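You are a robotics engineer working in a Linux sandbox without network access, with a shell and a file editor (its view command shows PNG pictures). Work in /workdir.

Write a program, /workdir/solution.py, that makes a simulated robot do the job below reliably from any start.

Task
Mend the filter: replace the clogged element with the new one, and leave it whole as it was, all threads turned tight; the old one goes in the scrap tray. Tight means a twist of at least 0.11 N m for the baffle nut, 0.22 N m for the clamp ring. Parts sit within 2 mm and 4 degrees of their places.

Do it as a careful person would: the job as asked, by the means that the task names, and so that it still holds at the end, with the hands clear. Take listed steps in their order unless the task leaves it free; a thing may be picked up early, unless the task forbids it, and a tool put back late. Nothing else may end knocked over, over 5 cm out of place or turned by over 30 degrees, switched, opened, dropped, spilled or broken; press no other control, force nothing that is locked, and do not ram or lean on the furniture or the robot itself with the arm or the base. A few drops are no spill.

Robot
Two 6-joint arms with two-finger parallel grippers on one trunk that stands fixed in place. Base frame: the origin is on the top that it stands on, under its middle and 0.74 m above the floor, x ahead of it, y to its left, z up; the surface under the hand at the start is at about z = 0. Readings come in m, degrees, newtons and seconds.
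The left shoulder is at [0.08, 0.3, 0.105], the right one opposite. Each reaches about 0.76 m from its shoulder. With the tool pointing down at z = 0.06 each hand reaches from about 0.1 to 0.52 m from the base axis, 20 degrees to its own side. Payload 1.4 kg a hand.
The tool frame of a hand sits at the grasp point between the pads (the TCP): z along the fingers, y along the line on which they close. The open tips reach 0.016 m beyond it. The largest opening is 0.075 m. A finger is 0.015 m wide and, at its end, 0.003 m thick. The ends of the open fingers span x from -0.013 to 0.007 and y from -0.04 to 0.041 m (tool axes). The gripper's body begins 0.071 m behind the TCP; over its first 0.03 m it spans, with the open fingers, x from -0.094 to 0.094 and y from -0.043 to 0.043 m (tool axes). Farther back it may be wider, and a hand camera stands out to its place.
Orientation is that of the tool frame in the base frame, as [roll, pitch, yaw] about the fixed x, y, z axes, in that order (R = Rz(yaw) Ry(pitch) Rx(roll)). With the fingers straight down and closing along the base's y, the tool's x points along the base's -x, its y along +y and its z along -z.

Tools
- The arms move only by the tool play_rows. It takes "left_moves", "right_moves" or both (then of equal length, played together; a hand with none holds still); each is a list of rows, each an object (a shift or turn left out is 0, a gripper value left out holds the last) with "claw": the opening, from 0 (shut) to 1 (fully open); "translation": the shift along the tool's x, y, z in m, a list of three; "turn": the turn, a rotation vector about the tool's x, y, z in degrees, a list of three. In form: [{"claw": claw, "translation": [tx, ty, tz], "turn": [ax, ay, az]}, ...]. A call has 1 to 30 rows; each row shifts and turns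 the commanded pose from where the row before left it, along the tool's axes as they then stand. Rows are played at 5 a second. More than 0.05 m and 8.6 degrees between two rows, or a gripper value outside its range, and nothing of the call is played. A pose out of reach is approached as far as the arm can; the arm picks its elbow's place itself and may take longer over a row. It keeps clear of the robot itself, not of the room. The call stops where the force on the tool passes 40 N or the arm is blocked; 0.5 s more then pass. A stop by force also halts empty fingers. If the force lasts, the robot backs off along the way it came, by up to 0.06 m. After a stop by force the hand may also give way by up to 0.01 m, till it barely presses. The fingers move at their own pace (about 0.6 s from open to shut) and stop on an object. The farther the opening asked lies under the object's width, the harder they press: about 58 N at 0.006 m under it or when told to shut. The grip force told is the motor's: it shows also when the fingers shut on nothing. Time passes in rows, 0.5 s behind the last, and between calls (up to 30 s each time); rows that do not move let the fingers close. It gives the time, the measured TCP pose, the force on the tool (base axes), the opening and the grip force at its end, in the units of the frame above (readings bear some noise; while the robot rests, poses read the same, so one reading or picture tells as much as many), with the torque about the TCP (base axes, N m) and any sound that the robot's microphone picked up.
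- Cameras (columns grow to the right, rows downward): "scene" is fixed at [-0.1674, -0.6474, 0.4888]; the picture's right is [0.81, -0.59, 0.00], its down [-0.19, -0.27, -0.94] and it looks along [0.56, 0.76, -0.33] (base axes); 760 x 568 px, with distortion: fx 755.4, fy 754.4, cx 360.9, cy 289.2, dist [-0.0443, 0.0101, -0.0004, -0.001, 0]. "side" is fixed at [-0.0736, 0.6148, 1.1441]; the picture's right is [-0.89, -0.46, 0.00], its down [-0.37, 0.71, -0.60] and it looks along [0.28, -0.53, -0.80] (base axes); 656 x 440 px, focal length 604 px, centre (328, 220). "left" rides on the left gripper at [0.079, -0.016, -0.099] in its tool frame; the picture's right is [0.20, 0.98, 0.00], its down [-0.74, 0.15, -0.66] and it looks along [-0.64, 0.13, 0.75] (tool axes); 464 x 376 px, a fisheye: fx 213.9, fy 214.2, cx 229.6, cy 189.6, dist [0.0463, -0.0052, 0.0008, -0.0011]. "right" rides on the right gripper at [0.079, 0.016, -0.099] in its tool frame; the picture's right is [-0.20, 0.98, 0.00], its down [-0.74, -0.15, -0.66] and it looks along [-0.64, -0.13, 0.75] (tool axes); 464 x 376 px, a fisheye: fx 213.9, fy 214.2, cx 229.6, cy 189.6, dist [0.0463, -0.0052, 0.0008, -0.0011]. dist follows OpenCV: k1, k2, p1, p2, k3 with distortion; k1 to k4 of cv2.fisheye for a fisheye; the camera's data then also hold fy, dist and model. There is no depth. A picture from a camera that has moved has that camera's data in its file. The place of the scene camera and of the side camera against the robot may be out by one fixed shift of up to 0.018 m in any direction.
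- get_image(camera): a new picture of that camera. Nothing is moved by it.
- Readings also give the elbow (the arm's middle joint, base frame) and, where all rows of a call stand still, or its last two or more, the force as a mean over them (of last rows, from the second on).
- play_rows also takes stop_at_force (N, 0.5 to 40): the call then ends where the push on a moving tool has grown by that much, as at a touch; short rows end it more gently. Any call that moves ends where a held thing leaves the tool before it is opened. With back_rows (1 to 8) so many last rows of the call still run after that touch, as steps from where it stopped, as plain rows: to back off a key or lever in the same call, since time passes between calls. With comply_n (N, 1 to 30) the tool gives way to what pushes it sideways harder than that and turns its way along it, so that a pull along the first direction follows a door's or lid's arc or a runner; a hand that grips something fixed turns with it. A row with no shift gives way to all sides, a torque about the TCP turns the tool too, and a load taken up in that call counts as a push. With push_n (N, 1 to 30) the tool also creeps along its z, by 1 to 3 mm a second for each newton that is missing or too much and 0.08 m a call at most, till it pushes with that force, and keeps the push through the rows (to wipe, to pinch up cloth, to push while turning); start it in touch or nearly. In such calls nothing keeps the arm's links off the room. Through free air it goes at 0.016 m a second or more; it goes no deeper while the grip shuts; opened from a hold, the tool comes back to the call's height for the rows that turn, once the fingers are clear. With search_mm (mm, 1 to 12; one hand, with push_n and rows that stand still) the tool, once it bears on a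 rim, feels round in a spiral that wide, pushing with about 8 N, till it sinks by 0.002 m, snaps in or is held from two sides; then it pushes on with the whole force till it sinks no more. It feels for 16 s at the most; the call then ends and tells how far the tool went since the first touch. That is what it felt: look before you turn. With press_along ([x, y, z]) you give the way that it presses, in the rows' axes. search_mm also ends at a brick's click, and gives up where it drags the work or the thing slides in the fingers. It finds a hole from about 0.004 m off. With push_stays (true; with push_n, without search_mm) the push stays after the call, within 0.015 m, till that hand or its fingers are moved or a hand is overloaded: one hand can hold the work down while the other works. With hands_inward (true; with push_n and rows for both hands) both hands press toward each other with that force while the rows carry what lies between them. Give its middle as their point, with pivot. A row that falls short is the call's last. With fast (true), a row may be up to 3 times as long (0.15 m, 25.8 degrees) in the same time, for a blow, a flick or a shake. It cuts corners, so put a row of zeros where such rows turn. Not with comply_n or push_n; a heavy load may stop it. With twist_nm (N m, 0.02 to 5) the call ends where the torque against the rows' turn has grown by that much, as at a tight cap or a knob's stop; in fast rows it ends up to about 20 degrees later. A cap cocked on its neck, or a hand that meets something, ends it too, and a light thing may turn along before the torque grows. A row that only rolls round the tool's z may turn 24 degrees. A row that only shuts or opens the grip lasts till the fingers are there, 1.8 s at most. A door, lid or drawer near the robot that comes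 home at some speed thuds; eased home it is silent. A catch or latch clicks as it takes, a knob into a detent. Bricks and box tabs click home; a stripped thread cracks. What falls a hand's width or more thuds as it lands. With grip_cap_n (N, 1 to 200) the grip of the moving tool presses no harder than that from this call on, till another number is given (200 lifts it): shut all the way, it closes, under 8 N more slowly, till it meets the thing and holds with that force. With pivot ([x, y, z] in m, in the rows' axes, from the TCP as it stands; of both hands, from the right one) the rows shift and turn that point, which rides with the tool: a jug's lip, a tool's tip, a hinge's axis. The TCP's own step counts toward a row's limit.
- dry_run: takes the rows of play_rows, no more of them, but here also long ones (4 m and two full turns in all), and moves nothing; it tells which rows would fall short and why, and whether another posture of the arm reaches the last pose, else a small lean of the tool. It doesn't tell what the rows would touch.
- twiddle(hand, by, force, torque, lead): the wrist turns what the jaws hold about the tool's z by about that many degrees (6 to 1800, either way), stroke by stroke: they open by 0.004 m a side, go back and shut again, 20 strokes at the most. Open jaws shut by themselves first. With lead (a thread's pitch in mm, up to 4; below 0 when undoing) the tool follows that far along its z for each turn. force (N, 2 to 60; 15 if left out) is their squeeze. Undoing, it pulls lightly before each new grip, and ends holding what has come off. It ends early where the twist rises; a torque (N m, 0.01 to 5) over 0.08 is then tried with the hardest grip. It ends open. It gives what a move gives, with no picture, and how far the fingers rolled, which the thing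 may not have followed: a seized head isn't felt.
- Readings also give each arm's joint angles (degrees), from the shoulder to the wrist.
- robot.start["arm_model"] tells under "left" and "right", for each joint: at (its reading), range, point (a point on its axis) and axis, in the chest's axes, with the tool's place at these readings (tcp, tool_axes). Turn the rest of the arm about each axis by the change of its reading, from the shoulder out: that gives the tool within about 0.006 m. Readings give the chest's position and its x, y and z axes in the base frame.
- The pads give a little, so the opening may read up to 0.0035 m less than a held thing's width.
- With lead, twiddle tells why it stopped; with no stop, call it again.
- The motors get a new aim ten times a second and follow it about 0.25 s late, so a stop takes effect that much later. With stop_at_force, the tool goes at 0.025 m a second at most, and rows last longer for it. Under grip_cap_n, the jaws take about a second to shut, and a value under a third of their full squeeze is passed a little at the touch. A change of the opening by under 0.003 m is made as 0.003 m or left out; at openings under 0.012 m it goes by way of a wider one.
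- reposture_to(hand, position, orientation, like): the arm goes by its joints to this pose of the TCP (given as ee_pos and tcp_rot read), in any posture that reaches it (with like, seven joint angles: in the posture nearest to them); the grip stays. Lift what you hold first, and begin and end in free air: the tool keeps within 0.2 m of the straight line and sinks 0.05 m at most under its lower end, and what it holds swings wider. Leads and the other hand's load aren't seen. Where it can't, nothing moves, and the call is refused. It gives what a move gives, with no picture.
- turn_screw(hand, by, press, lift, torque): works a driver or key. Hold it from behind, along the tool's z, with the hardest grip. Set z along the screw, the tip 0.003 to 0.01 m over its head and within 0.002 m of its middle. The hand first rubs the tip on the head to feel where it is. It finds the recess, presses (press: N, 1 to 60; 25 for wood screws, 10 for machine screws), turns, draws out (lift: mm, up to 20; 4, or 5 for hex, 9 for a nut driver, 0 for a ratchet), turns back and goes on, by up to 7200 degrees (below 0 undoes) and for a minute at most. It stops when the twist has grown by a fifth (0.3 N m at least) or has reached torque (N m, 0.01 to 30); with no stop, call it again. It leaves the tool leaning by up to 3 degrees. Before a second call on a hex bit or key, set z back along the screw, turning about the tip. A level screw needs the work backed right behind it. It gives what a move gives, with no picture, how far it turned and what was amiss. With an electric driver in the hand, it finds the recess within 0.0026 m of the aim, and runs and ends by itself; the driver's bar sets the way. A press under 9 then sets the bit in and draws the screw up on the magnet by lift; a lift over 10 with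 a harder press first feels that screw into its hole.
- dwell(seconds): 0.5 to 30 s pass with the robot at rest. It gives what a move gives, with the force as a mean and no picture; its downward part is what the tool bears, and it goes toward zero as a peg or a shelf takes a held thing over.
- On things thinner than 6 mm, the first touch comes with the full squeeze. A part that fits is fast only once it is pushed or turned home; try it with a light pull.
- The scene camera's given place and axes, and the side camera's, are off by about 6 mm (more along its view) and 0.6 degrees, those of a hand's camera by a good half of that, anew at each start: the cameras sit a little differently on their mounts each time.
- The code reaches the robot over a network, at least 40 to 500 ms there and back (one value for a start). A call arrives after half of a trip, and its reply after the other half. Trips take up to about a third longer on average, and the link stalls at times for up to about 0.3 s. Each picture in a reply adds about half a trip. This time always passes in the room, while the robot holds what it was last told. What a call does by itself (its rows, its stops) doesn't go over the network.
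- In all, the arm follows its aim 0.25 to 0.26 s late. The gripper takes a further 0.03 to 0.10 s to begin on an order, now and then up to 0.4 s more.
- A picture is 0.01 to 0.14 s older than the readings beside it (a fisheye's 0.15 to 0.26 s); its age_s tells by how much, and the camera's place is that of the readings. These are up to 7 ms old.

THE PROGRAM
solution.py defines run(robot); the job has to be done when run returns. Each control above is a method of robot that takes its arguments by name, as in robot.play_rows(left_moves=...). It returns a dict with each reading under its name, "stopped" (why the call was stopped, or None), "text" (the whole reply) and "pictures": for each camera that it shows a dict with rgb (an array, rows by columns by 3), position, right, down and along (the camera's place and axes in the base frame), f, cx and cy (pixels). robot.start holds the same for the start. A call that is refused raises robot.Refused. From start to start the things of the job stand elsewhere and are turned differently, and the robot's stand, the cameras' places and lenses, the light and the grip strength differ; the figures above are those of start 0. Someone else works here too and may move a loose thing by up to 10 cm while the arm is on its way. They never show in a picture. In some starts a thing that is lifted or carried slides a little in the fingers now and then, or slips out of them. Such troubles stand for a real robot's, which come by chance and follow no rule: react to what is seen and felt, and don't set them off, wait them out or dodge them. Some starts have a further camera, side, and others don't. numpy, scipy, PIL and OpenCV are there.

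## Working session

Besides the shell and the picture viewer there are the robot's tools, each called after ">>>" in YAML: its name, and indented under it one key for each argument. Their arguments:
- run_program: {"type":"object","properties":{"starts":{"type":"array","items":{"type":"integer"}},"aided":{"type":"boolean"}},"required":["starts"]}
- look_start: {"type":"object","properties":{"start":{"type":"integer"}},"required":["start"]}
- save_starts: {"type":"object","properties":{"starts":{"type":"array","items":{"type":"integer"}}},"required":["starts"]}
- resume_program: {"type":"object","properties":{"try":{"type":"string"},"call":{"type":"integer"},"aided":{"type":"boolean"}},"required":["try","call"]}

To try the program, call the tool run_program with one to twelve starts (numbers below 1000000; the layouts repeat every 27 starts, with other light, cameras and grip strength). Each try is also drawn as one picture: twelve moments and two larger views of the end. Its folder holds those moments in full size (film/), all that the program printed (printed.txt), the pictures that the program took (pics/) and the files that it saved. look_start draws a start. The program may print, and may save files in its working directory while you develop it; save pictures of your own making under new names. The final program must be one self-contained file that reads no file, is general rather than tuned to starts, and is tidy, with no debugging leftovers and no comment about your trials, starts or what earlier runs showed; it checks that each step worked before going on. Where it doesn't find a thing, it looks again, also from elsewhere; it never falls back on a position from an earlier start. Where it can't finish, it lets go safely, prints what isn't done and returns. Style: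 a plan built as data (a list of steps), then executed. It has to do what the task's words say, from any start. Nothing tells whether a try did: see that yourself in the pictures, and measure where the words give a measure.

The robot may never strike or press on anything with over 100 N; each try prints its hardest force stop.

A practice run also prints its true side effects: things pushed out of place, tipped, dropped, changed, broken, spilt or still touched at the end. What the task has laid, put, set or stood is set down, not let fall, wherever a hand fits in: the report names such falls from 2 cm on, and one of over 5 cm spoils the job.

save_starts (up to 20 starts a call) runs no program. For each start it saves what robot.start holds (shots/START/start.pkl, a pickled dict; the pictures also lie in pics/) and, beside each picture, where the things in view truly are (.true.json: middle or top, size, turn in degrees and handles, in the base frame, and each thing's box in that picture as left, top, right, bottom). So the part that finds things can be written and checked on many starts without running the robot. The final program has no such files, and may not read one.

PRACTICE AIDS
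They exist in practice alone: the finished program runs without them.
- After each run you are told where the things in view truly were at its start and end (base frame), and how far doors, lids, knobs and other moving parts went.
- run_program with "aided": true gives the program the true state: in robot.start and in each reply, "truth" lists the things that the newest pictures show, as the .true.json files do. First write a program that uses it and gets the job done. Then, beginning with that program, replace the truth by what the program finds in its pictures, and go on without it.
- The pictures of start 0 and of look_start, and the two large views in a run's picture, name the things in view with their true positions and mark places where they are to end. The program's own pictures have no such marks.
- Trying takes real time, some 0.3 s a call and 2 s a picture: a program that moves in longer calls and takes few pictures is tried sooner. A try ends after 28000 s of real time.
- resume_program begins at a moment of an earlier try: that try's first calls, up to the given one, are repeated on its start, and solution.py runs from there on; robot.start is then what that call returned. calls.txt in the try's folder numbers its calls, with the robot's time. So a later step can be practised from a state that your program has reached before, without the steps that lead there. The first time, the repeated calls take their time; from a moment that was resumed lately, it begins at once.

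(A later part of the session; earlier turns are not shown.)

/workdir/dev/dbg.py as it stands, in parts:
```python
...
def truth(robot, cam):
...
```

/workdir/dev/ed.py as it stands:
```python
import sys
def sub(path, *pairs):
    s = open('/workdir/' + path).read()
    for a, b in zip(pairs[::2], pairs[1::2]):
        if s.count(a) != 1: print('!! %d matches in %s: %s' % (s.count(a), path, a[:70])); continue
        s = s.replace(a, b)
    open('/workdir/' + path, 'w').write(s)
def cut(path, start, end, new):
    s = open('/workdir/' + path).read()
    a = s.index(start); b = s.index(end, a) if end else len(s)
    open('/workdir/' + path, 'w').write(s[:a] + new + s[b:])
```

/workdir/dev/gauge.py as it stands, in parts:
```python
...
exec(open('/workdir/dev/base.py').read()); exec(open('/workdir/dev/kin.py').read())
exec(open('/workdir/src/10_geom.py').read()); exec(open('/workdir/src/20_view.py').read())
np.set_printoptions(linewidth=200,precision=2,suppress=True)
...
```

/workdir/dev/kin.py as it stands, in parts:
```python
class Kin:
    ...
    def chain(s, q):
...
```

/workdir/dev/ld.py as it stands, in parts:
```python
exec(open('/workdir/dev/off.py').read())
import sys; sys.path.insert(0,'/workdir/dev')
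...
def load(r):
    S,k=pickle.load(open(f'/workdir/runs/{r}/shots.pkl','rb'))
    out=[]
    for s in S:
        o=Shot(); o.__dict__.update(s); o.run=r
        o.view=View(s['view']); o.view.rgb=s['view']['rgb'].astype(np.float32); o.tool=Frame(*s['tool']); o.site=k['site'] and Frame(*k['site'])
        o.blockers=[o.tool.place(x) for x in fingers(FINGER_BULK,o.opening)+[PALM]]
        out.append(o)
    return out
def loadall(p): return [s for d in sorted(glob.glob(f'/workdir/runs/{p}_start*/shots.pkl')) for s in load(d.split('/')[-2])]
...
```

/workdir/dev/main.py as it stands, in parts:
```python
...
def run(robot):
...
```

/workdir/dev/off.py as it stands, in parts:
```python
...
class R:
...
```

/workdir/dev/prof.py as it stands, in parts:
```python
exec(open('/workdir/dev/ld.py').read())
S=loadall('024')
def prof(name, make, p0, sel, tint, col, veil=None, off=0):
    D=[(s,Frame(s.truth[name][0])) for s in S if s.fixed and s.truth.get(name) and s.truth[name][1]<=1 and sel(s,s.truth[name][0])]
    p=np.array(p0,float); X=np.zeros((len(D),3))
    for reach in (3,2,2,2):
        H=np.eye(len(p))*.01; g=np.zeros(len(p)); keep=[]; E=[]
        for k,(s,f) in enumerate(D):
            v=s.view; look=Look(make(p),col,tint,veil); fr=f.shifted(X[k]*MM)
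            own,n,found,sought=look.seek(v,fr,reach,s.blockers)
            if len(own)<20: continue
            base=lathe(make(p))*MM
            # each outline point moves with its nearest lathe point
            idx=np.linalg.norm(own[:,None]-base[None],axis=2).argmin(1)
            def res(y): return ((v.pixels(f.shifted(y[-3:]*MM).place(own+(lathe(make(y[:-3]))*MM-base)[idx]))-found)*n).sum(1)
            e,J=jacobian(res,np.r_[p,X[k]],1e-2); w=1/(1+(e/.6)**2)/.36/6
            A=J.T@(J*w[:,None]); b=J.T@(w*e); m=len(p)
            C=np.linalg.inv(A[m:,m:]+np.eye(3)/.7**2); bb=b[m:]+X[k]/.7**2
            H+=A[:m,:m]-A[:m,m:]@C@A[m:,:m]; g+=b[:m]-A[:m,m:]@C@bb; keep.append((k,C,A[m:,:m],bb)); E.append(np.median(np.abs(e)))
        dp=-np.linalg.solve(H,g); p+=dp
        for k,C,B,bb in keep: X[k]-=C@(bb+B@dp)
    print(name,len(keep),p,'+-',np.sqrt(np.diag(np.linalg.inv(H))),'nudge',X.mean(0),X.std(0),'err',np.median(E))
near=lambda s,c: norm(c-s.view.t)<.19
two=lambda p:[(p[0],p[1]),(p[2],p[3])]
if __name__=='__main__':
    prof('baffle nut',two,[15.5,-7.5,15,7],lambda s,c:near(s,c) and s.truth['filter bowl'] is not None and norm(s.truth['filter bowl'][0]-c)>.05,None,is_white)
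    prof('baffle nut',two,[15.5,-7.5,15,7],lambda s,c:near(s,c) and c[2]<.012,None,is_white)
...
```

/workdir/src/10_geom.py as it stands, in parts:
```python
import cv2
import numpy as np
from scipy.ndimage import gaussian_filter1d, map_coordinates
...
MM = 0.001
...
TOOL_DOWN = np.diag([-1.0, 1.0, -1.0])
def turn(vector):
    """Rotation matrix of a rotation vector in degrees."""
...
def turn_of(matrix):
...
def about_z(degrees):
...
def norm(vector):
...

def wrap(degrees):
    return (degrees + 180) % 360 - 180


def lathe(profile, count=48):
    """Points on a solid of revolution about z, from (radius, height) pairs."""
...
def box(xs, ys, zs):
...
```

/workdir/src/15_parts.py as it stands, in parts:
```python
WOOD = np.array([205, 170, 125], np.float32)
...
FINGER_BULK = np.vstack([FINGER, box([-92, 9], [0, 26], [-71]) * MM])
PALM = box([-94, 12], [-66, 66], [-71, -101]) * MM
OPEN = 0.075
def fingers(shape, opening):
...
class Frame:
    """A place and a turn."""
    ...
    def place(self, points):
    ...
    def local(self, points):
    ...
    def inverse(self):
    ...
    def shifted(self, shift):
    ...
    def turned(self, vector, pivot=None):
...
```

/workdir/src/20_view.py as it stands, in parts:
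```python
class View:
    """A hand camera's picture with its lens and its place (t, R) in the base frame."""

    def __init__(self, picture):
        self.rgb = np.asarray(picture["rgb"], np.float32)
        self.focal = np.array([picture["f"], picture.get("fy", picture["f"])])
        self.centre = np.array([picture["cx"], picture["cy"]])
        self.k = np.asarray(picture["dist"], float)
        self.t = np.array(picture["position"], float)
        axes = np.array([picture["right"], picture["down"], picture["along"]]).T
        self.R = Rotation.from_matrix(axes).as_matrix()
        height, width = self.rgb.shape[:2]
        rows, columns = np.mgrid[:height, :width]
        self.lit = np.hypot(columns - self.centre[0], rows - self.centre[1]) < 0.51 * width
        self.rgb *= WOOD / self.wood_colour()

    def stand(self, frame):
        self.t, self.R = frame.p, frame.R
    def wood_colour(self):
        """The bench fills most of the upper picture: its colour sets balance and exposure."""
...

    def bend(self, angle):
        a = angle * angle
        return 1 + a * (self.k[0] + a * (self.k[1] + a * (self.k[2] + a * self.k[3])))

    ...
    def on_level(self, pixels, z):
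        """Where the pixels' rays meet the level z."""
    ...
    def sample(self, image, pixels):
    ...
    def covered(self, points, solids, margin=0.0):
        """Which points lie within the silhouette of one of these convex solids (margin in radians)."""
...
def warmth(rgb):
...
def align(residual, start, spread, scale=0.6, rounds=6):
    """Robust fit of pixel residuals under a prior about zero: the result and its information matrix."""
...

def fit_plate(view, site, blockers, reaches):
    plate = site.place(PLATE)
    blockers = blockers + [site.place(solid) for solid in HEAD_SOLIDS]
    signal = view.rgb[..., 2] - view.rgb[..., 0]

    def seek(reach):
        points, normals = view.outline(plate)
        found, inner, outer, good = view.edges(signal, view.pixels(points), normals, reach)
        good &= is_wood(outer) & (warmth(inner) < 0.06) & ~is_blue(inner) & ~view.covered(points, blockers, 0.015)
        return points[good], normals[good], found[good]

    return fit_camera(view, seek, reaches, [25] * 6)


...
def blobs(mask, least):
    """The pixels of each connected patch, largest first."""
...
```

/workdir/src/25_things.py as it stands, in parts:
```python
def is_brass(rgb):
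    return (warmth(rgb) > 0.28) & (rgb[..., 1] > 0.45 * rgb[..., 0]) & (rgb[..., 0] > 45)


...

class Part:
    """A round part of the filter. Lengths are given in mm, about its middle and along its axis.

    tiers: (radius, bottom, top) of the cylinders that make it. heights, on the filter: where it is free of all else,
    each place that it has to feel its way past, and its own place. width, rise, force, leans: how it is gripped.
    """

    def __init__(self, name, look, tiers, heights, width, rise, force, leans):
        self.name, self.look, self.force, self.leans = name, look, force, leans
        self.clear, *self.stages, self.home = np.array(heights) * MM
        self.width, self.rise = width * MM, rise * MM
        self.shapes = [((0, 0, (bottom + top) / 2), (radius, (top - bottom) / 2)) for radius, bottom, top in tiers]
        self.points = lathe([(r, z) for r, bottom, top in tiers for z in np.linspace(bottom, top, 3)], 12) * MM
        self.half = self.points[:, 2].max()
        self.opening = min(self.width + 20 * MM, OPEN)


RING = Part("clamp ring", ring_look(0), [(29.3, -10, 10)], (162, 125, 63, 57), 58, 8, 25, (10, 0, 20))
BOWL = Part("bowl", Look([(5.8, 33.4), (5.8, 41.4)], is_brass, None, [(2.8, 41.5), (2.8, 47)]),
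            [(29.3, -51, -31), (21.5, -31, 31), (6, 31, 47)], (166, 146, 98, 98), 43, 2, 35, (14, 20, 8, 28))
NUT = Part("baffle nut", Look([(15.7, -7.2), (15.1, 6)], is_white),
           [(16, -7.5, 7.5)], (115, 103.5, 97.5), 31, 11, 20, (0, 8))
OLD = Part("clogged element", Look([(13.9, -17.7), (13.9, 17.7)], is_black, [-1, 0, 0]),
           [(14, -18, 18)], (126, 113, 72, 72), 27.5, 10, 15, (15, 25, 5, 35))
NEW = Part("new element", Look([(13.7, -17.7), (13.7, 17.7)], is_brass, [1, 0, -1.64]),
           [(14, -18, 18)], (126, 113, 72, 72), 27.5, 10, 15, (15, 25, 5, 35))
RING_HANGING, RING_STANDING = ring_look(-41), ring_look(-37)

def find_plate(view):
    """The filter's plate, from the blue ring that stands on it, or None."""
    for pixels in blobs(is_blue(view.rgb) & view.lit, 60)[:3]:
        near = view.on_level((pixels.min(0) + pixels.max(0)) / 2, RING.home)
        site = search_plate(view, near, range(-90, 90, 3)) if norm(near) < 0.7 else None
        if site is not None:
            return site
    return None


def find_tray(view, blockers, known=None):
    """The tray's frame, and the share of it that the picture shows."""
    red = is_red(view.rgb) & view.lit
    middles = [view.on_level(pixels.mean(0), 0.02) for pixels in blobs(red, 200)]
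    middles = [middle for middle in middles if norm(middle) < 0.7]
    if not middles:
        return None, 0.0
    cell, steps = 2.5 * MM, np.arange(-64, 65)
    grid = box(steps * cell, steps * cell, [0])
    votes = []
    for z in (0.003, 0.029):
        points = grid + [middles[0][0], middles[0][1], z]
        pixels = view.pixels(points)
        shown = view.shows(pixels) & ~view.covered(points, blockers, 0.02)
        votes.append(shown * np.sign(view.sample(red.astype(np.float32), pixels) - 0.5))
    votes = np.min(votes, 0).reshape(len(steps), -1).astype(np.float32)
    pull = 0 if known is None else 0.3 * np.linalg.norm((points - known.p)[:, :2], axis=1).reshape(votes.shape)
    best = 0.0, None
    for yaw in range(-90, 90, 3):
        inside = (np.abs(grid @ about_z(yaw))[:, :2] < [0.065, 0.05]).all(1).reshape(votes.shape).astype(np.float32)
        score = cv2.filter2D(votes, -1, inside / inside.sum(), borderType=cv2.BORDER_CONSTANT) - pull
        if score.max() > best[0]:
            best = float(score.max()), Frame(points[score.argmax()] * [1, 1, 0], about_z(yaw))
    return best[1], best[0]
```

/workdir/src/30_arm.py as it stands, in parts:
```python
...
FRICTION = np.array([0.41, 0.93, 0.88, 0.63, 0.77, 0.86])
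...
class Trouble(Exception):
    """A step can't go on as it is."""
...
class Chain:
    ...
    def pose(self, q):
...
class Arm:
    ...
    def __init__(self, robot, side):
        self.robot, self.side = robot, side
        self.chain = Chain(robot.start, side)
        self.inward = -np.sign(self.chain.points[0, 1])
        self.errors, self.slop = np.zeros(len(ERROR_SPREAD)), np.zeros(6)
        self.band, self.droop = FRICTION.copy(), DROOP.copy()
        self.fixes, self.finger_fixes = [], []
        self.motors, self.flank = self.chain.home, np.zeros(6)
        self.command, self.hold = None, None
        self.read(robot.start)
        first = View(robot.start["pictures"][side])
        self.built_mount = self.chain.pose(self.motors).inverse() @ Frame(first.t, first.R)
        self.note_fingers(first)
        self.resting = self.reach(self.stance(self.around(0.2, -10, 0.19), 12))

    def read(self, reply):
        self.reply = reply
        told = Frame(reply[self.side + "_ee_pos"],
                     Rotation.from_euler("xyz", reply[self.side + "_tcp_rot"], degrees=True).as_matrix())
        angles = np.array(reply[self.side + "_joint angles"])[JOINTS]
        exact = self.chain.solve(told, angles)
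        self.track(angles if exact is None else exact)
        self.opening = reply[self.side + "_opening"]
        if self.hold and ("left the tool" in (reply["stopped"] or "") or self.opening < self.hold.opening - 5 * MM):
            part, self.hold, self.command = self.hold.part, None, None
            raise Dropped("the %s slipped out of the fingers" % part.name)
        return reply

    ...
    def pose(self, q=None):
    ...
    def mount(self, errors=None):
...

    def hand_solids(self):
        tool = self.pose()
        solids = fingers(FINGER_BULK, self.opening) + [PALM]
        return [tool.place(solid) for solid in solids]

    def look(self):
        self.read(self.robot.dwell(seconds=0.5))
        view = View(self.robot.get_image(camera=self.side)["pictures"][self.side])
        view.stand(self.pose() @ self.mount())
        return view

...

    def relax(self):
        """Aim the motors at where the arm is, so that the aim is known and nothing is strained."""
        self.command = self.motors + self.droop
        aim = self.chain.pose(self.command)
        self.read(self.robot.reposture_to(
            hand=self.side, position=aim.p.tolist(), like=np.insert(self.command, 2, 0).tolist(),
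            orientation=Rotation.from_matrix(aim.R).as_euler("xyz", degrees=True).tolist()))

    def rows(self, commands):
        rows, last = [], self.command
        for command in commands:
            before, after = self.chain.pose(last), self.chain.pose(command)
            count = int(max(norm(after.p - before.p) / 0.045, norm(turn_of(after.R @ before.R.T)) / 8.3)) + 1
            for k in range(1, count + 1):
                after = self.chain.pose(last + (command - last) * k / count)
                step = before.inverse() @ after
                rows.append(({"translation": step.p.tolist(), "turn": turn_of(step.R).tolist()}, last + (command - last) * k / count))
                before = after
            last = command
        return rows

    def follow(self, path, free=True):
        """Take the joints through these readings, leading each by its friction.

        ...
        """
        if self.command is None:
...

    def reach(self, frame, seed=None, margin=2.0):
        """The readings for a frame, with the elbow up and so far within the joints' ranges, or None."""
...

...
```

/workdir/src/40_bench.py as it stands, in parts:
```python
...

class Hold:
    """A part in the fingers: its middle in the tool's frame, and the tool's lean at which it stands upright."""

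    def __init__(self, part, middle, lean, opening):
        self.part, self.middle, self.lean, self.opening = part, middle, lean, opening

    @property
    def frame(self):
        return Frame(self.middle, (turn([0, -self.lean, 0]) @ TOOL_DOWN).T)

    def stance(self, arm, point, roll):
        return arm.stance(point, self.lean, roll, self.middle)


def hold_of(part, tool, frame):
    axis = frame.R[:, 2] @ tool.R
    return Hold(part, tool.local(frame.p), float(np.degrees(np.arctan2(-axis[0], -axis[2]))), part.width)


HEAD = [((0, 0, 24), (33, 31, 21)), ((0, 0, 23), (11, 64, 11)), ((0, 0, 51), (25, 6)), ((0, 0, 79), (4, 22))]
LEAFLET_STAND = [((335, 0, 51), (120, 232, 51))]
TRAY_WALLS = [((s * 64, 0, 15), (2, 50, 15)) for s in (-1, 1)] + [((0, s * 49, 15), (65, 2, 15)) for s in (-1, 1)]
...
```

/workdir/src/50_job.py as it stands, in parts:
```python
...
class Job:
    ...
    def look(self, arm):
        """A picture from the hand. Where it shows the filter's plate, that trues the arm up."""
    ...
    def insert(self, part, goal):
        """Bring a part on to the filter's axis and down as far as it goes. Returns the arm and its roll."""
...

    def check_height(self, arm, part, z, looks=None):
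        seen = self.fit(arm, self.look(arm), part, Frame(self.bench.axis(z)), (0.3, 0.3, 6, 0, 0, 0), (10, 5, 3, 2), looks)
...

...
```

View /workdir/v/m.png

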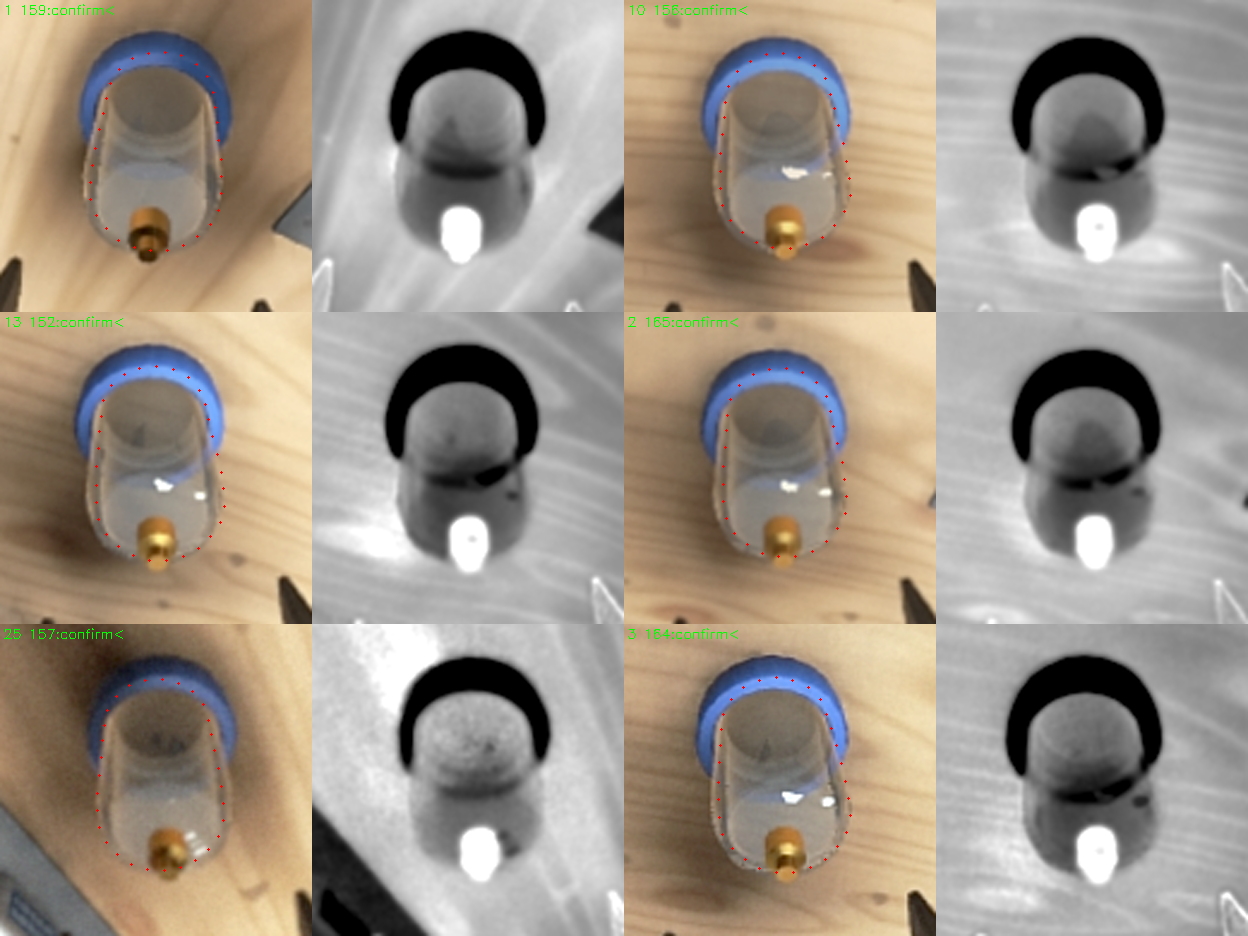

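```bash
cd /workdir && cat > /tmp/e.py <<'E'
import sys; sys.path.insert(0,'/workdir/dev')
from ed import *
cut('src/25_things.py','def is_brass','class Part:','''def ramp(value, zero, full):
    return np.clip((value - zero) / (full - zero), 0, 1)


def blueness(rgb):
    return ramp(warmth(rgb), 0.05, -0.25)


def brassiness(rgb):
    return ramp(warmth(rgb), 0.21, 0.33) * ramp(rgb[..., 1] / (rgb[..., 0] + 1), 0.4, 0.5) * ramp(rgb[..., 0], 25, 50)


def whiteness(rgb):
    return ramp(np.abs(warmth(rgb) - 0.02), 0.13, 0.05) * ramp(rgb.min(-1), 50, 170)


def blackness(rgb):
    return ramp(rgb[..., 0], 120, 65) * ramp(np.abs(rgb[..., 0] - rgb[..., 2]), 45, 22)


def haziness(rgb):
    return ramp(warmth(rgb), 0.19, 0.07)


def is_red(rgb):
    return (rgb[..., 0] > 2.1 * rgb[..., 1]) & (rgb[..., 0] > 2 * rgb[..., 2]) & (rgb[..., 0] > 45)


class Look:
    """How a convex round thing shows: its profile, its likeness to a colour, and the mix of colours that falls at its edge.

    veil is the profile of another thing that may stand before it.
    """

    def __init__(self, profile, likeness, tint=None, veil=None):
        self.points, self.likeness, self.tint = lathe(profile, 36) * MM, likeness, tint
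        self.middle = (self.points.min(0) + self.points.max(0)) / 2
        self.veils = [lathe(veil, 18) * MM] if veil else []

    def outline(self, view, frame, spacing):
        """The points and normals of its outline that are in sight, and the number that they are weighed against."""
        points, normals = view.outline(frame.place(self.points), spacing)
        bare = ~view.covered(points, view.blockers + [frame.place(veil) for veil in self.veils], 0.01)
        return points[bare], normals[bare], max(bare.sum(), 0.4 * len(bare))

    def contrast(self, view, frame, shifts=np.zeros((1, 3))):
        """For each shift, how much more like its colour the picture is inside its outline than outside."""
        points, normals, count = self.outline(view, frame, 4)
        pixels, image = view.pixels(points + shifts[:, None]), view.likeness(self.likeness)
        return (view.sample(image, pixels - 2.5 * normals) - view.sample(image, pixels + 2.5 * normals)).sum(1) / count

    def seek(self, view, frame, reach):
        """Its outline's points (in its own frame), their normals and where they are found."""
        signal = view.rgb if self.tint is None else view.rgb @ np.float32(self.tint)
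        points, normals, count = self.outline(view, frame, 1.5)
        found, inner, outer, good = view.edges(signal, view.pixels(points), normals, reach)
        good &= np.linalg.norm(inner - outer, axis=1) > 14
        return frame.local(points[good]), normals[good], found[good], [count]


def contrast(views, looks, frame, shifts=np.zeros((1, 3))):
    return np.mean([look.contrast(view, frame, shifts) for view in views for look in looks], 0)


def shift_looks(views, looks, guess, reach):
    """Slide a thing level by up to so many mm to where its colours show best: its frame and the contrast."""
    shifts = box(*[np.linspace(-reach, reach, 17)] * 2, [0]) * MM
    scores = contrast(views, looks, guess, shifts)
    return guess.shifted(shifts[scores.argmax()]), scores.max()


def fit_looks(views, looks, guess, spread, reaches, axes=np.eye(3)):
    """Nudge a thing along and about these axes (mm, degrees) till its outlines fit: its frame and the share that fits."""
    def placed(x):
        return guess.shifted(axes @ x[:3] * MM).turned(axes @ x[3:])

    def residual(x):
        frame = placed(x)
        return np.concatenate([((view.pixels(frame.place(own)) - found) * normals).sum(1) for view, own, normals, found, _ in edges])

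    x = np.zeros(6)
    for reach in reaches:
        edges = [(view, *map(np.concatenate, zip(*(look.seek(view, placed(x), reach) for look in looks)))) for view in views]
        if len(residual(x)) < 12:
            return guess, 0.0
        x, _, error = align(residual, x, np.maximum(spread, 1e-3), max(0.5, reach / 4))
    return placed(x), (np.abs(error) < 1.2).sum() / sum(counts.sum() for *_, counts in edges)


def ring_look(middle):
    """The ring with its middle at this height, and the bowl that may stand in it."""
    return Look([(29, middle - 9.5), (29.3, middle + 7), (27.5, middle + 9.5)], blueness, [-1, 0, 1],
                [(22, middle + 8), (22, middle + 70)])


''')
sub('src/25_things.py','is_brass, None','brassiness, None','(15.1, 6)], is_white','(15.1, 6)], whiteness','is_black, [','blackness, [','is_brass, [','brassiness, [',
 'def find_tray(view, blockers, known=None)','def find_tray(view, known=None)','view.covered(points, blockers, 0.02)','view.covered(points, view.blockers, 0.02)')
sub('src/20_view.py','''        self.rgb *= WOOD / self.wood_colour()
''','''        self.rgb *= WOOD / self.wood_colour()
        self.blockers, self.images = [], {}
''','''    def bend(self''','''    def likeness(self, measure):
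        if measure not in self.images:
            self.images[measure] = measure(cv2.GaussianBlur(self.rgb, (0, 0), 0.8)).astype(np.float32) * self.lit
        return self.images[measure]

    def bend(self''','''"""A hand camera's picture with its lens and its place (t, R) in the base frame."""''',
'''"""A hand camera's picture with its lens, its place (t, R) in the base frame, and the solids that block it."""''',
'def fit_plate(view, site, blockers, reaches)','def fit_plate(view, site, reaches)','blockers = blockers + [site','blockers = view.blockers + [site')
sub('dev/ld.py',"o.blockers=[","o.blockers=o.view.blockers=[")
E
python3 /tmp/e.py; cat > dev/evalfit.py <<'E'
exec(open('/workdir/dev/ld.py').read())
S=loadall(sys.argv[1] if len(sys.argv)>1 else '024'); rng=np.random.default_rng(0)
N={'baffle nut':NUT,'new element':NEW,'clogged element':OLD,'filter bowl':BOWL,'clamp ring':RING}
def report(title,rows):
    if not rows: return
    A=np.array([r[1] for r in rows]); F=A[A[:,5]>0]
    print(f'{title:24s} n{len(A):3d} share',np.percentile(A[:,3],[0,10,50]),'con',np.percentile(A[:,4],[0,10,50]),'stray',np.percentile(A[:,6],[90,100]),'| err',F[:,:3].mean(0) if len(F) else '',F[:,:3].std(0) if len(F) else '', [r[0] for r in rows if r[1][3]<.45 or r[1][6]>2][:3])
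def one(s,looks,g,spread,reaches,slide,axes):
    if slide: g,_=shift_looks([s.view],looks,g,slide)
    r,sh=fit_looks([s.view],looks,g,spread,reaches,axes); return r,sh,contrast([s.view],looks,r)[0]
def trial(s,looks,f,spread,reaches,pert,slide=0,axes=np.eye(3)):
    r0=one(s,looks,f,spread,reaches,slide,axes)[0]
    r,sh,c=one(s,looks,f.shifted(axes@(rng.uniform(-1,1,3)*pert*MM)),spread,reaches,slide,axes)
    return s.run[9:]+' '+s.tag[:7],np.r_[(r.p-f.p)@s.tool.R*1e3,sh,c,s.fixed,norm(r.p-r0.p)*1e3]
for name,P in N.items():
    bench,hand,high,neg=[],[],[],[]
    for s in S:
        t=s.truth.get(name)
        if not t or t[1]>3: continue
        f=Frame(t[0]); near=norm((t[0]-s.tool.p)[:2])<.025
        if 'confirm' in s.tag and near and t[0][2]<.05 and P is not RING:
            looks=[P.look,RING_STANDING] if P is BOWL else [P.look]
            bench.append(trial(s,looks,f,(4,4,1.5,0,0,0),(4,2.5,2),np.array([6,6,0]),14))
            neg.append(one(s,looks,f.shifted(s.tool.R@[-.06,.01,0]*[1,1,0]),(4,4,1.5,0,0,0),(4,2.5,2),14,np.eye(3))[1:])
        if 'refit' in s.tag and s.hold and s.hold[0] in name:
            g=s.tool@Hold(P,s.hold[1],s.hold[2],0).frame
            hand.append(trial(s,[P.look,RING_HANGING] if P is BOWL else [P.look],Frame(t[0],g.R),(2,.5,2,0,2,0),(8,4,2.5,2),np.array([2,0,2]),0,s.tool.R))
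        if 'check_height' in s.tag and near and t[0][2]>.05 and abs(s.opening-P.opening)<.004 and (P is not OLD) and (P is not NUT or 'tighten' in s.tag) and (P is not NEW or 'mount' in s.tag):
            high.append(trial(s,[P.look],f,(.3,.3,6,0,0,0),(10,5,3,2),np.array([0,0,5])))
    report(name+' bench',bench); report(name+' hand',hand); report(name+' height',high)
    if neg: print('   negatives',np.max(neg,0), sum(a>.45 and b>.3 for a,b in neg))
E
time python3 dev/evalfit.py
```

```text
baffle nut bench         n 62 share [0.54 0.73 0.84] con [0.25 0.69 0.9 ] stray [0.32 7.76] | err [-1.59  0.22  1.92] [2.34 2.07 2.19] ['10 246:con', '10 309:con', '10 312:con']
baffle nut hand          n 20 share [0.77 0.8  0.96] con [-0.17 -0.16  0.56] stray [0.44 0.56] | err [-0.08  0.15 -0.45] [0.61 0.89 0.82] []
baffle nut height        n 12 share [0.85 0.86 0.9 ] con [-0.13 -0.11 -0.04] stray [0.02 0.03] | err [ 0.17 -0.12  0.33] [0.09 0.25 0.61] []
   negatives [0.59 0.01] 0
new element bench        n 20 share [0.6  0.96 1.  ] con [0.43 0.65 0.87] stray [0.01 0.02] | err [ 0.38 -0.64 -0.29] [0.74 1.54 1.41] []
new element hand         n 10 share [0.78 0.94 1.  ] con [0.82 0.85 0.93] stray [0.17 0.34] | err [ 0.19 -0.36 -0.54] [0.53 0.47 0.53] []
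new element height       n 10 share [0.75 0.9  0.94] con [0.88 0.91 0.95] stray [0.01 0.01] | err [ 0.02 -0.36 -0.21] [0.3  0.39 0.26] []
   negatives [0.47 0.15] 0
clogged element bench    n 13 share [0.84 0.92 1.  ] con [0.8  0.87 0.94] stray [0.01 0.01] | err [ 0.71  2.77 -1.06] [1.18 1.17 1.06] []
clogged element hand     n 11 share [0.77 1.   1.  ] con [0.76 0.96 0.97] stray [0.11 0.19] | err [ 0.6   2.03 -1.38] [1.57 1.   1.46] []
   negatives [0.3  0.13] 0
filter bowl bench        n103 share [0.84 0.91 0.97] con [0.71 0.74 0.8 ] stray [0.01 0.02] | err [ 0.39  1.32 -1.99] [0.92 1.71 1.47] []
filter bowl hand         n 18 share [0.84 0.87 0.99] con [0.45 0.69 0.82] stray [0.08 0.16] | err [ 0.43 -0.47 -1.15] [1.21 1.37 1.27] []
filter bowl height       n  6 share [0.56 0.77 1.  ] con [0.08 0.47 0.96] stray [4.05 8.1 ] | err [-0.29 -0.1  -1.08] [0.78 0.32 2.75] ['3 450:che']
   negatives [0.53 0.12] 0
clamp ring height        n 12 share [0.91 0.93 1.  ] con [0.61 0.62 0.66] stray [0.03 0.05] | err [ 0.07  0.27 -0.42] [0.25 0.33 0.42] []
real	0m19.606s
user	0m18.272s
sys	0m1.474s
```

```bash
cd /workdir && sed -i 's/look.seek(v,fr,reach,s.blockers)/look.seek(v,fr,reach)/' dev/prof.py && cat > /tmp/a.py <<'E'
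__name__='x'
exec(open('/workdir/dev/prof.py').read().replace("if __name__=='__main__'","if 0"))
prof('filter bowl',lambda p:[(p[0],-20),(p[1],10),(p[2],20),(p[3],27),(10,p[4])],[21.5,21.5,20.5,17,32],lambda s,c:c[2]<.05 and norm(c-s.view.t)<.25,[-.61,0,1],haziness)
prof('baffle nut',two,[15.5,-7.5,15,7],lambda s,c:near(s,c) and c[2]<.012,[-.61,0,1],whiteness)
E
python3 /tmp/a.py; sed -i 's/(15.1, 6)\], whiteness)/(15.1, 6)], whiteness, [-0.61, 0, 1])/' src/25_things.py;  python3 dev/evalfit.py | head -4
```

```text
filter bowl 152 [20.7  20.64 20.01 17.74 32.76] +- [0.04 0.03 0.03 0.05 0.1 ] nudge [-0.01 -0.03  0.03] [0.49 0.22 0.21] err 0.7166517414145418
baffle nut 20 [15.05 -7.26 14.96  6.26] +- [0.11 0.38 0.1  0.31] nudge [-0.17  0.1  -0.  ] [0.51 0.73 0.15] err 0.508397688681216
baffle nut bench         n 62 share [0.72 0.89 0.92] con [0.21 0.77 0.9 ] stray [0.02 0.06] | err [-1.07  0.17  1.24] [1.42 1.82 1.62] []
baffle nut hand          n 20 share [0.49 0.66 0.86] con [-0.06 -0.02  0.57] stray [ 1.28 16.72] | err [-1.19 -0.13  2.43] [1.89 1.06 3.25] ['5 336:ref', '8 319:ref']
baffle nut height        n 12 share [0.45 0.5  0.64] con [-0.08 -0.07 -0.  ] stray [0.04 0.05] | err [-0.36 -0.36  2.41] [0.28 0.35 2.12] ['6 397:che']
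   negatives [0.5  0.02] 0
```

```bash
cd /workdir && grep -E '^33[0-9] ' runs/024_start9/log.txt | cut -c1-200; sed -n '335,341p' runs/024_start9/calls.txt; cat > solution.py <<'E'
def run(robot):
    print(robot.start['text'][:900])
    for rows in ([{}]*3, [{"translation":[0,0,-0.01]}]*3+[{}]*3):
        r = robot.play_rows(left_moves=rows); print('--', r['text'][:300])
E
```

```text
330 t=678.1 l line<feel n=7 p=[0.1586, 0.0948, 0.1287] o=0.0273 g=12.7 f=[0.6, -1.0, 0.5] tq=[0.0, 0.02, -0.02]  
331 t=680.1 l line<feel n=7 p=[0.1596, 0.0959, 0.0986] o=0.0273 g=12.7 f=[-1.0, 0.2, 0.9] tq=[0.02, 0.03, -0.01]  
332 t=681.9 l line<feel n=6 p=[0.1608, 0.0947, 0.0882] o=0.0273 g=12.8 f=[-0.4, 0.2, 5.0] tq=[-0.02, -0.03, 0.0]  
333 t=682.9 l release<mount n=1 p=[0.1607, 0.0948, 0.0876] o=0.0475 g=0.0 f=[-0.2, 0.3, 0.5] tq=[-0.02, -0.01, 0.03]  
334 t=684.9 l line<mount n=7 p=[0.1614, 0.0947, 0.1101] o=0.0475 g=0.0 f=[0.2, -0.6, 0.0] tq=[-0.03, 0.01, 0.0]  
337 t=688.0 l try_travel<approach n=1 p=[0.1614, 0.0944, 0.1106] o=0.0514 g=0.0 f=[-0.3, 0.4, -0.5] tq=[-0.02, -0.03, 0.02]  
339 t=692.8 l go<try_travel n=25 p=[0.0683, -0.0255, 0.0744] o=0.0514 g=0.1 f=[0.8, 0.1, 1.2] tq=[-0.02, 0.03, -0.05]  
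335 686.0 s dwell
336 686.1 s get_image
337 688.0 s play_rows
338 688.2 s dry_run
339 692.8 s play_rows
340 693.8 s play_rows
341 695.1 s reposture_to
```

>>> resume_program:
  try: "024_start9"
  call: 339

```text
start 9: the program ran to its end; ended at 696 s after 2 calls; force stops 0; side effects: none; picture: runs/025_start9/film.png
truly, at the start (base frame, m): new element middle [0.272, 0.036, 0.018], turned -165.0 degrees; filter bowl middle [0.16, 0.1, 0.098], turned -90.0 degrees; baffle nut middle [0.16, 0.1, 0.098], turned -90.0 degrees; clamp ring middle [0.16, 0.1, 0.057], turned -90.0 degrees; clogged element middle [0.16, 0.1, 0.072], turned -90.0 degrees; scrap top [0.264, 0.36, 0.004], turned -108.0 degrees; scrap tray middle [0.264, 0.36, 0.015], turned -108.0 degrees; filter leaflet middle [0.485, 0.1, 0.234], turned -90.0 degrees
truly, at the end (base frame, m): new element middle [0.16, 0.101, 0.072], turned -146.0 degrees; filter bowl middle [0.28, 0.186, 0.047], turned -37.0 degrees; baffle nut middle [0.074, -0.023, 0.008], turned -95.0 degrees; clamp ring middle [0.279, 0.186, 0.01], turned 33.0 degrees; clogged element middle [0.26, 0.352, 0.022], turned -10.0 degrees; scrap top [0.264, 0.36, 0.004], turned -108.0 degrees; filter leaflet middle [0.485, 0.1, 0.234], turned -90.0 degrees; scrap tray middle [0.264, 0.36, 0.015], turned -108.0 degrees
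time_s: 692.8
left_ee_pos: [0.0684, -0.0257, 0.0743]
left_tcp_rot: [-178.4, 0.8, 110.1]
left_contact_force: [0.4, -1.1, 0.5]
left_torque: [-0.01, 0.04, -0.03]
left_opening: 0.0514
left_finger_force: 0.0
left_joint angles: [85.8, 20.7, 0.0, 91.5, 66.6, 88.7, 15.9]
left_elbow: [0.068, 0.1871, 0.3521]
left hand out of reach, approached as far as the arm can: row 20 (row 20: the arm would meet the robot's body; short by 0.004 m and 0.0 degrees)
right_ee_pos: [0.2575, -0.3384, 0.1961]
right_tcp_rot: [-179.2, 14.0, 170.2]
right_contact_force: [0.1, -0.4, -0.2]
right_torque: [0.0, -0.01, -0.01]
right_opening: 0.075
right_finger_force: 0.0
right_joint angles: [-10.3, -16.1, 0.0, 101.1, 81.0, 90.6, -0.6]
right_elbow: [0.008, -0.2899, 0.359]
left joints allow a turn about the tool's z of: [50.0, -20.0]
chest position: [0.0, -0.0, 0.1049]
chest axes: [[1.0, 0.0, 0.0], [0.0, 1.0, 0.0], [0.0, 0.0, 1.
-- time_s: 694.0
left_ee_pos: [0.0683, -0.0279, 0.0739]
left_tcp_rot: [-178.3, 1.3, 110.1]
left_contact_force: [0.6, 0.2, 0.9]
left_mean force: [-0.13, -0.27, 0.49]
left_torque: [0.04, 0.0, -0.04]
left_opening: 0.0514
left_finger_force: 0.2
left_joint angles: [85.8, 20.7, 0.0, 91.5, 66.1, 88.7, 15.9]
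l
-- time_s: 695.8
left_ee_pos: [0.0686, -0.0249, 0.0913]
left_tcp_rot: [-178.6, 0.1, 110.1]
left_contact_force: [0.1, 1.2, 0.1]
left_mean force: [-0.15, 1.12, -0.52]
left_torque: [-0.04, -0.04, -0.03]
left_opening: 0.0514
left_finger_force: 0.1
left_joint angles: [85.7, 20.7, 0.0, 87.7, 71.1, 88.7, 15.8
```

```bash
cd /workdir && cat > /tmp/e.py <<'E'
import sys; sys.path.insert(0,'/workdir/dev')
from ed import *
cut('src/25_things.py','class Part:','def find_plate','''COOL = [-0.61, 0, 1]
DRAIN = Look([(5.8, 33.4), (5.8, 41.4)], brassiness, None, [(2.8, 41.5), (2.8, 47)])
GLASS = Look([(20.8, -44), (20.7, 10), (20, 20), (17.7, 27), (10, 32.7)], haziness, COOL, [(6.5, 33), (6.5, 47)])
RING_HANGING, RING_STANDING = ring_look(-41), ring_look(-37)


class Part:
    """A round part of the filter. Lengths are given in mm, about its middle and along its axis.

    looks: how it shows on the bench, the most telling look first; near: against the filter, if that differs.
    tiers: (radius, bottom, top) of the cylinders that make it. heights, on the filter: where it is free of all else,
    each place that it has to feel its way past, and its own place. width, rises, force, leans: how it is gripped.
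    """

    def __init__(self, name, looks, tiers, heights, width, rises, force, leans, near=None):
        self.name, self.looks, self.near, self.force, self.leans = name, looks, near or looks, force, leans
        self.clear, *self.stages, self.home = np.array(heights) * MM
        self.width, self.rises = width * MM, np.array(rises) * MM
        self.shapes = [((0, 0, (bottom + top) / 2), (radius, (top - bottom) / 2)) for radius, bottom, top in tiers]
        self.points = lathe([(r, z) for r, bottom, top in tiers for z in np.linspace(bottom, top, 3)], 12) * MM
        self.half = self.points[:, 2].max()
        self.opening = min(self.width + 20 * MM, OPEN)

    def rests_at(self, tilt):
        """The height of its middle when it touches the bench at this tilt."""
        return -(self.points @ turn([0, tilt, 0]).T)[:, 2].min() if tilt else self.half


def element(name, radius, likeness, tint):
    return Part(name, [Look([(radius, -17.7), (radius, 17.7)], likeness, tint)], [(14, -18, 18)],
                (126, 113, 72, 72), 27.5, (10, 4), 15, (15, 25, 5, 35))


RING = Part("clamp ring", [ring_look(0)], [(29.3, -10, 10)], (162, 125, 63, 57), 58, (8, 0), 25, (-18, -22))
BOWL = Part("bowl", [DRAIN, GLASS], [(29.3, -51, -31), (21.5, -31, 31), (6, 31, 47)],
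            (166, 146, 98, 98), 43, (2, 12, 20, -10, -22), 35, (14, 20, 8, 28))
NUT_PROFILE = [(15.6, -7.2), (15.1, 6)]
NUT = Part("baffle nut", [Look(NUT_PROFILE, whiteness, COOL)], [(16, -7.5, 7.5)],
           (115, 103.5, 97.5), 31, (11, 0), 20, (0, 8), [Look(NUT_PROFILE, whiteness)])
OLD = element("clogged element", 13.9, blackness, [-1, 0, 0])
NEW = element("new element", 13.7, brassiness, [1, 0, -1.64])


def patches(view, look):
    """The rays to the patches of a look's colour that could be it, going by their size."""
    rays = []
    for pixels in blobs(view.likeness(look.likeness) > 0.6, 12)[:25]:
        corners = cv2.convexHull(np.float32(pixels))[:, 0]
        middle = (corners.min(0) + corners.max(0)) / 2
        point = view.on_level(middle, 0.03)
        if norm(point) < 0.8 and not view.covered(point[None], view.blockers)[0]:
            whole = cv2.contourArea(np.float32(view.pixels(view.outline(look.points - look.middle + point)[0])))
            if 0.25 < cv2.contourArea(corners) / whole < 5:
                rays.append(view.rays(middle))
    return rays


def meeting_points(views, look):
    """Points at which patches of a look's colour meet from two or more views."""
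    sights = [[(view.t, ray) for ray in patches(view, look)] for view in views]
    points = []
    for first, second in combinations(sights, 2):
        for (a, u), (b, v) in product(first, second):
            s, t = np.linalg.lstsq(np.c_[u, -v], b - a, rcond=None)[0]
            point = (a + s * u + b + t * v) / 2
            if norm(a + s * u - b - t * v) < 0.012 and -0.01 < point[2] < 0.17 and all(norm(point - p) > 0.005 for p in points):
                points.append(point)
    return points


def find_pose(views, part, near):
    """The frame of a part that lies anyhow round a point, from several views, or None."""
    turns = [about_z(yaw) @ turn([0, tilt, 0]) for tilt in range(0, 181 if part is BOWL else 91, 15)
             for yaw in np.linspace(0, 360, int(24 * np.sin(np.radians(tilt))) + 1, endpoint=False)]
    shifts, best = box(*[(-3, 0, 3)] * 3) * MM, (0.35, None)
    for point in sorted(meeting_points(views, part.looks[0]), key=lambda point: norm(point - near))[:4]:
        frames = [Frame(point - R @ part.looks[0].middle, R) for R in turns]
        scores = np.array([contrast(views, part.looks, frame, shifts) for frame in frames])
        for k in np.argsort(-scores.max(1))[:3]:
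            frame, share = fit_looks(views, part.looks, frames[k].shifted(shifts[scores[k].argmax()]), [4, 4, 4, 10, 10, 10], (4, 3, 2))
            score = min(share, 1.5 * min(contrast(views, [look], frame)[0] for look in part.looks)) + 0.01 * share
            if score > best[0]:
                best = score, frame
    return best[1]


''')
sub('src/10_geom.py','import cv2\n','from itertools import combinations, product\n\nimport cv2\n','def wrap(','''def tilt_of(frame):
    return float(np.degrees(np.arccos(np.clip(frame.R[2, 2], -1, 1))))


def wrap(''')
cut('src/40_bench.py','class Hold:','HEAD = [','''class Hold:
    """A part in the fingers: its middle in the tool's frame, and the tool's lean at which it has the tilt wanted."""

    def __init__(self, part, middle, lean, tilt=0.0):
        self.part, self.middle, self.lean, self.tilt = part, middle, lean, tilt

    @property
    def frame(self):
        return Frame(self.middle, (turn([0, -self.lean - self.tilt, 0]) @ TOOL_DOWN).T)

    def stance(self, arm, point, roll):
        return arm.stance(point, self.lean, roll, self.middle)


def hold_of(part, tool, frame, tilt=0.0):
    axis = frame.R[:, 2] @ tool.R
    angle = float(np.degrees(np.arctan2(-axis[0], -axis[2])))
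    return Hold(part, tool.local(frame.p), angle - np.copysign(tilt, angle), np.copysign(tilt, angle))


''')
sub('src/30_arm.py','self.opening < self.hold.opening - 5 * MM','self.opening < self.hold.part.width - 8 * MM')
cut('src/30_arm.py','    def relax(self)','    def rows(','''    def relax(self):
        """Aim the motors at where the arm is, so that the aim is known and nothing is strained."""
        self.command = self.motors + self.droop
        aim = self.chain.pose(self.command)
        try:
            self.read(self.robot.reposture_to(
                hand=self.side, position=aim.p.tolist(), like=np.insert(self.command, 2, 0).tolist(),
                orientation=Rotation.from_matrix(aim.R).as_euler("xyz", degrees=True).tolist()))
            self.aim_known = True
        except self.robot.Refused:
            self.aim_known = False

''')
cut('src/30_arm.py','    def follow(self','    def reach(','''    def lead(self, path):
        """The aims that take the joints through these readings, each led by its friction.

        Also gives the way that each joint goes last, and where it turns to go that way.
        """
        if not self.aim_known:
            self.relax()
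        commands, command, at, way, turned = [], self.command, self.q, np.zeros(6), self.motors
        for q in path:
            moves = np.abs(q - at) > 0.08
            turned = np.where(moves & (np.sign(q - at) == -way), at + way * self.backlash, turned)
            way = np.where(moves, np.sign(q - at), way)
            command = np.where(moves, q + way * (self.band + self.backlash) + self.droop, command)
            command = np.clip(command, self.chain.range[:, 0] + 0.8, self.chain.range[:, 1] - 0.8)
            at = np.where(moves, q, at)
            commands.append(command)
        return commands, way, turned

    def follow(self, path, free=True):
        """Take the joints through these readings. A free move, which touches nothing, comes to rest and teaches the friction."""
        commands, way, turned = self.lead(path)
        start, flank, rows = self.motors, self.flank, self.rows(commands + commands[-1:] * (3 if free else 1))
        for k in range(0, len(rows), 30):
            self.command = rows[k:k + 30][-1][1]
            reply = self.read(self.robot.play_rows(**{self.side + "_moves": [row for row, _ in rows[k:k + 30]]}))
            if reply["stopped"] or "out of reach" in reply["text"]:
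                self.aim_known = False
                raise Trouble("the %s arm was held up (%s)" % (self.side, reply["stopped"] or "out of reach"))
        self.flank = np.clip(np.clip(flank + (turned - start) / 0.15, -1, 1) + (self.motors - turned) / 0.15, -1, 1)
        if free and self.aim_known:
            if np.abs(self.q - path[-1]).max() > 3:
                self.aim_known = False
                raise Trouble("the %s arm fell short of its aim" % self.side)
            surprise = np.clip(self.command - self.motors - way * self.band - self.droop, -0.8, 0.8)
            surprise *= way * (self.motors - turned) > 0.5
            self.droop += 0.2 * surprise
            self.band = np.clip(self.band + 0.12 * way * surprise, 0.6 * FRICTION, 1.8 * FRICTION)

    def may_follow(self, path):
        """Ask the robot whether it would keep clear of itself on this path."""
        commands = self.lead(path)[0]
        marks = np.unique(np.linspace(0, len(path) - 1, 28).round().astype(int))
        frames = [self.chain.pose(q) for q in [self.command] + [commands[k] for k in marks]]
        steps = [before.inverse() @ after for before, after in zip(frames, frames[1:])]
        rows = [{"translation": step.p.tolist(), "turn": turn_of(step.R).tolist()} for step in steps]
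        return "every row is in reach" in self.robot.dry_run(**{self.side + "_moves": rows})["text"]

''')
sub('src/30_arm.py','self.command, self.hold = None, None','self.command, self.aim_known, self.hold = None, False, None',
 'part, self.hold, self.command = self.hold.part, None, None','part, self.hold, self.aim_known = self.hold.part, None, False',
 '''        view.stand(self.pose() @ self.mount())
        return view''','''        self.place(view)
        return view

    def place(self, view):
        """Stand a view where the camera now is, behind the hand and what it holds."""
        view.stand(self.pose() @ self.mount())
        solids = fingers(FINGER_BULK, self.opening) + [PALM] + ([self.hold.frame.place(self.hold.part.points)] if self.hold else [])
        view.blockers = [self.pose().place(solid) for solid in solids]''')
cut('src/30_arm.py','    def hand_solids','    def look(','')
E
python3 /tmp/e.py; grep -n "command" src/30_arm.py | wc -l
```

```text
22
```

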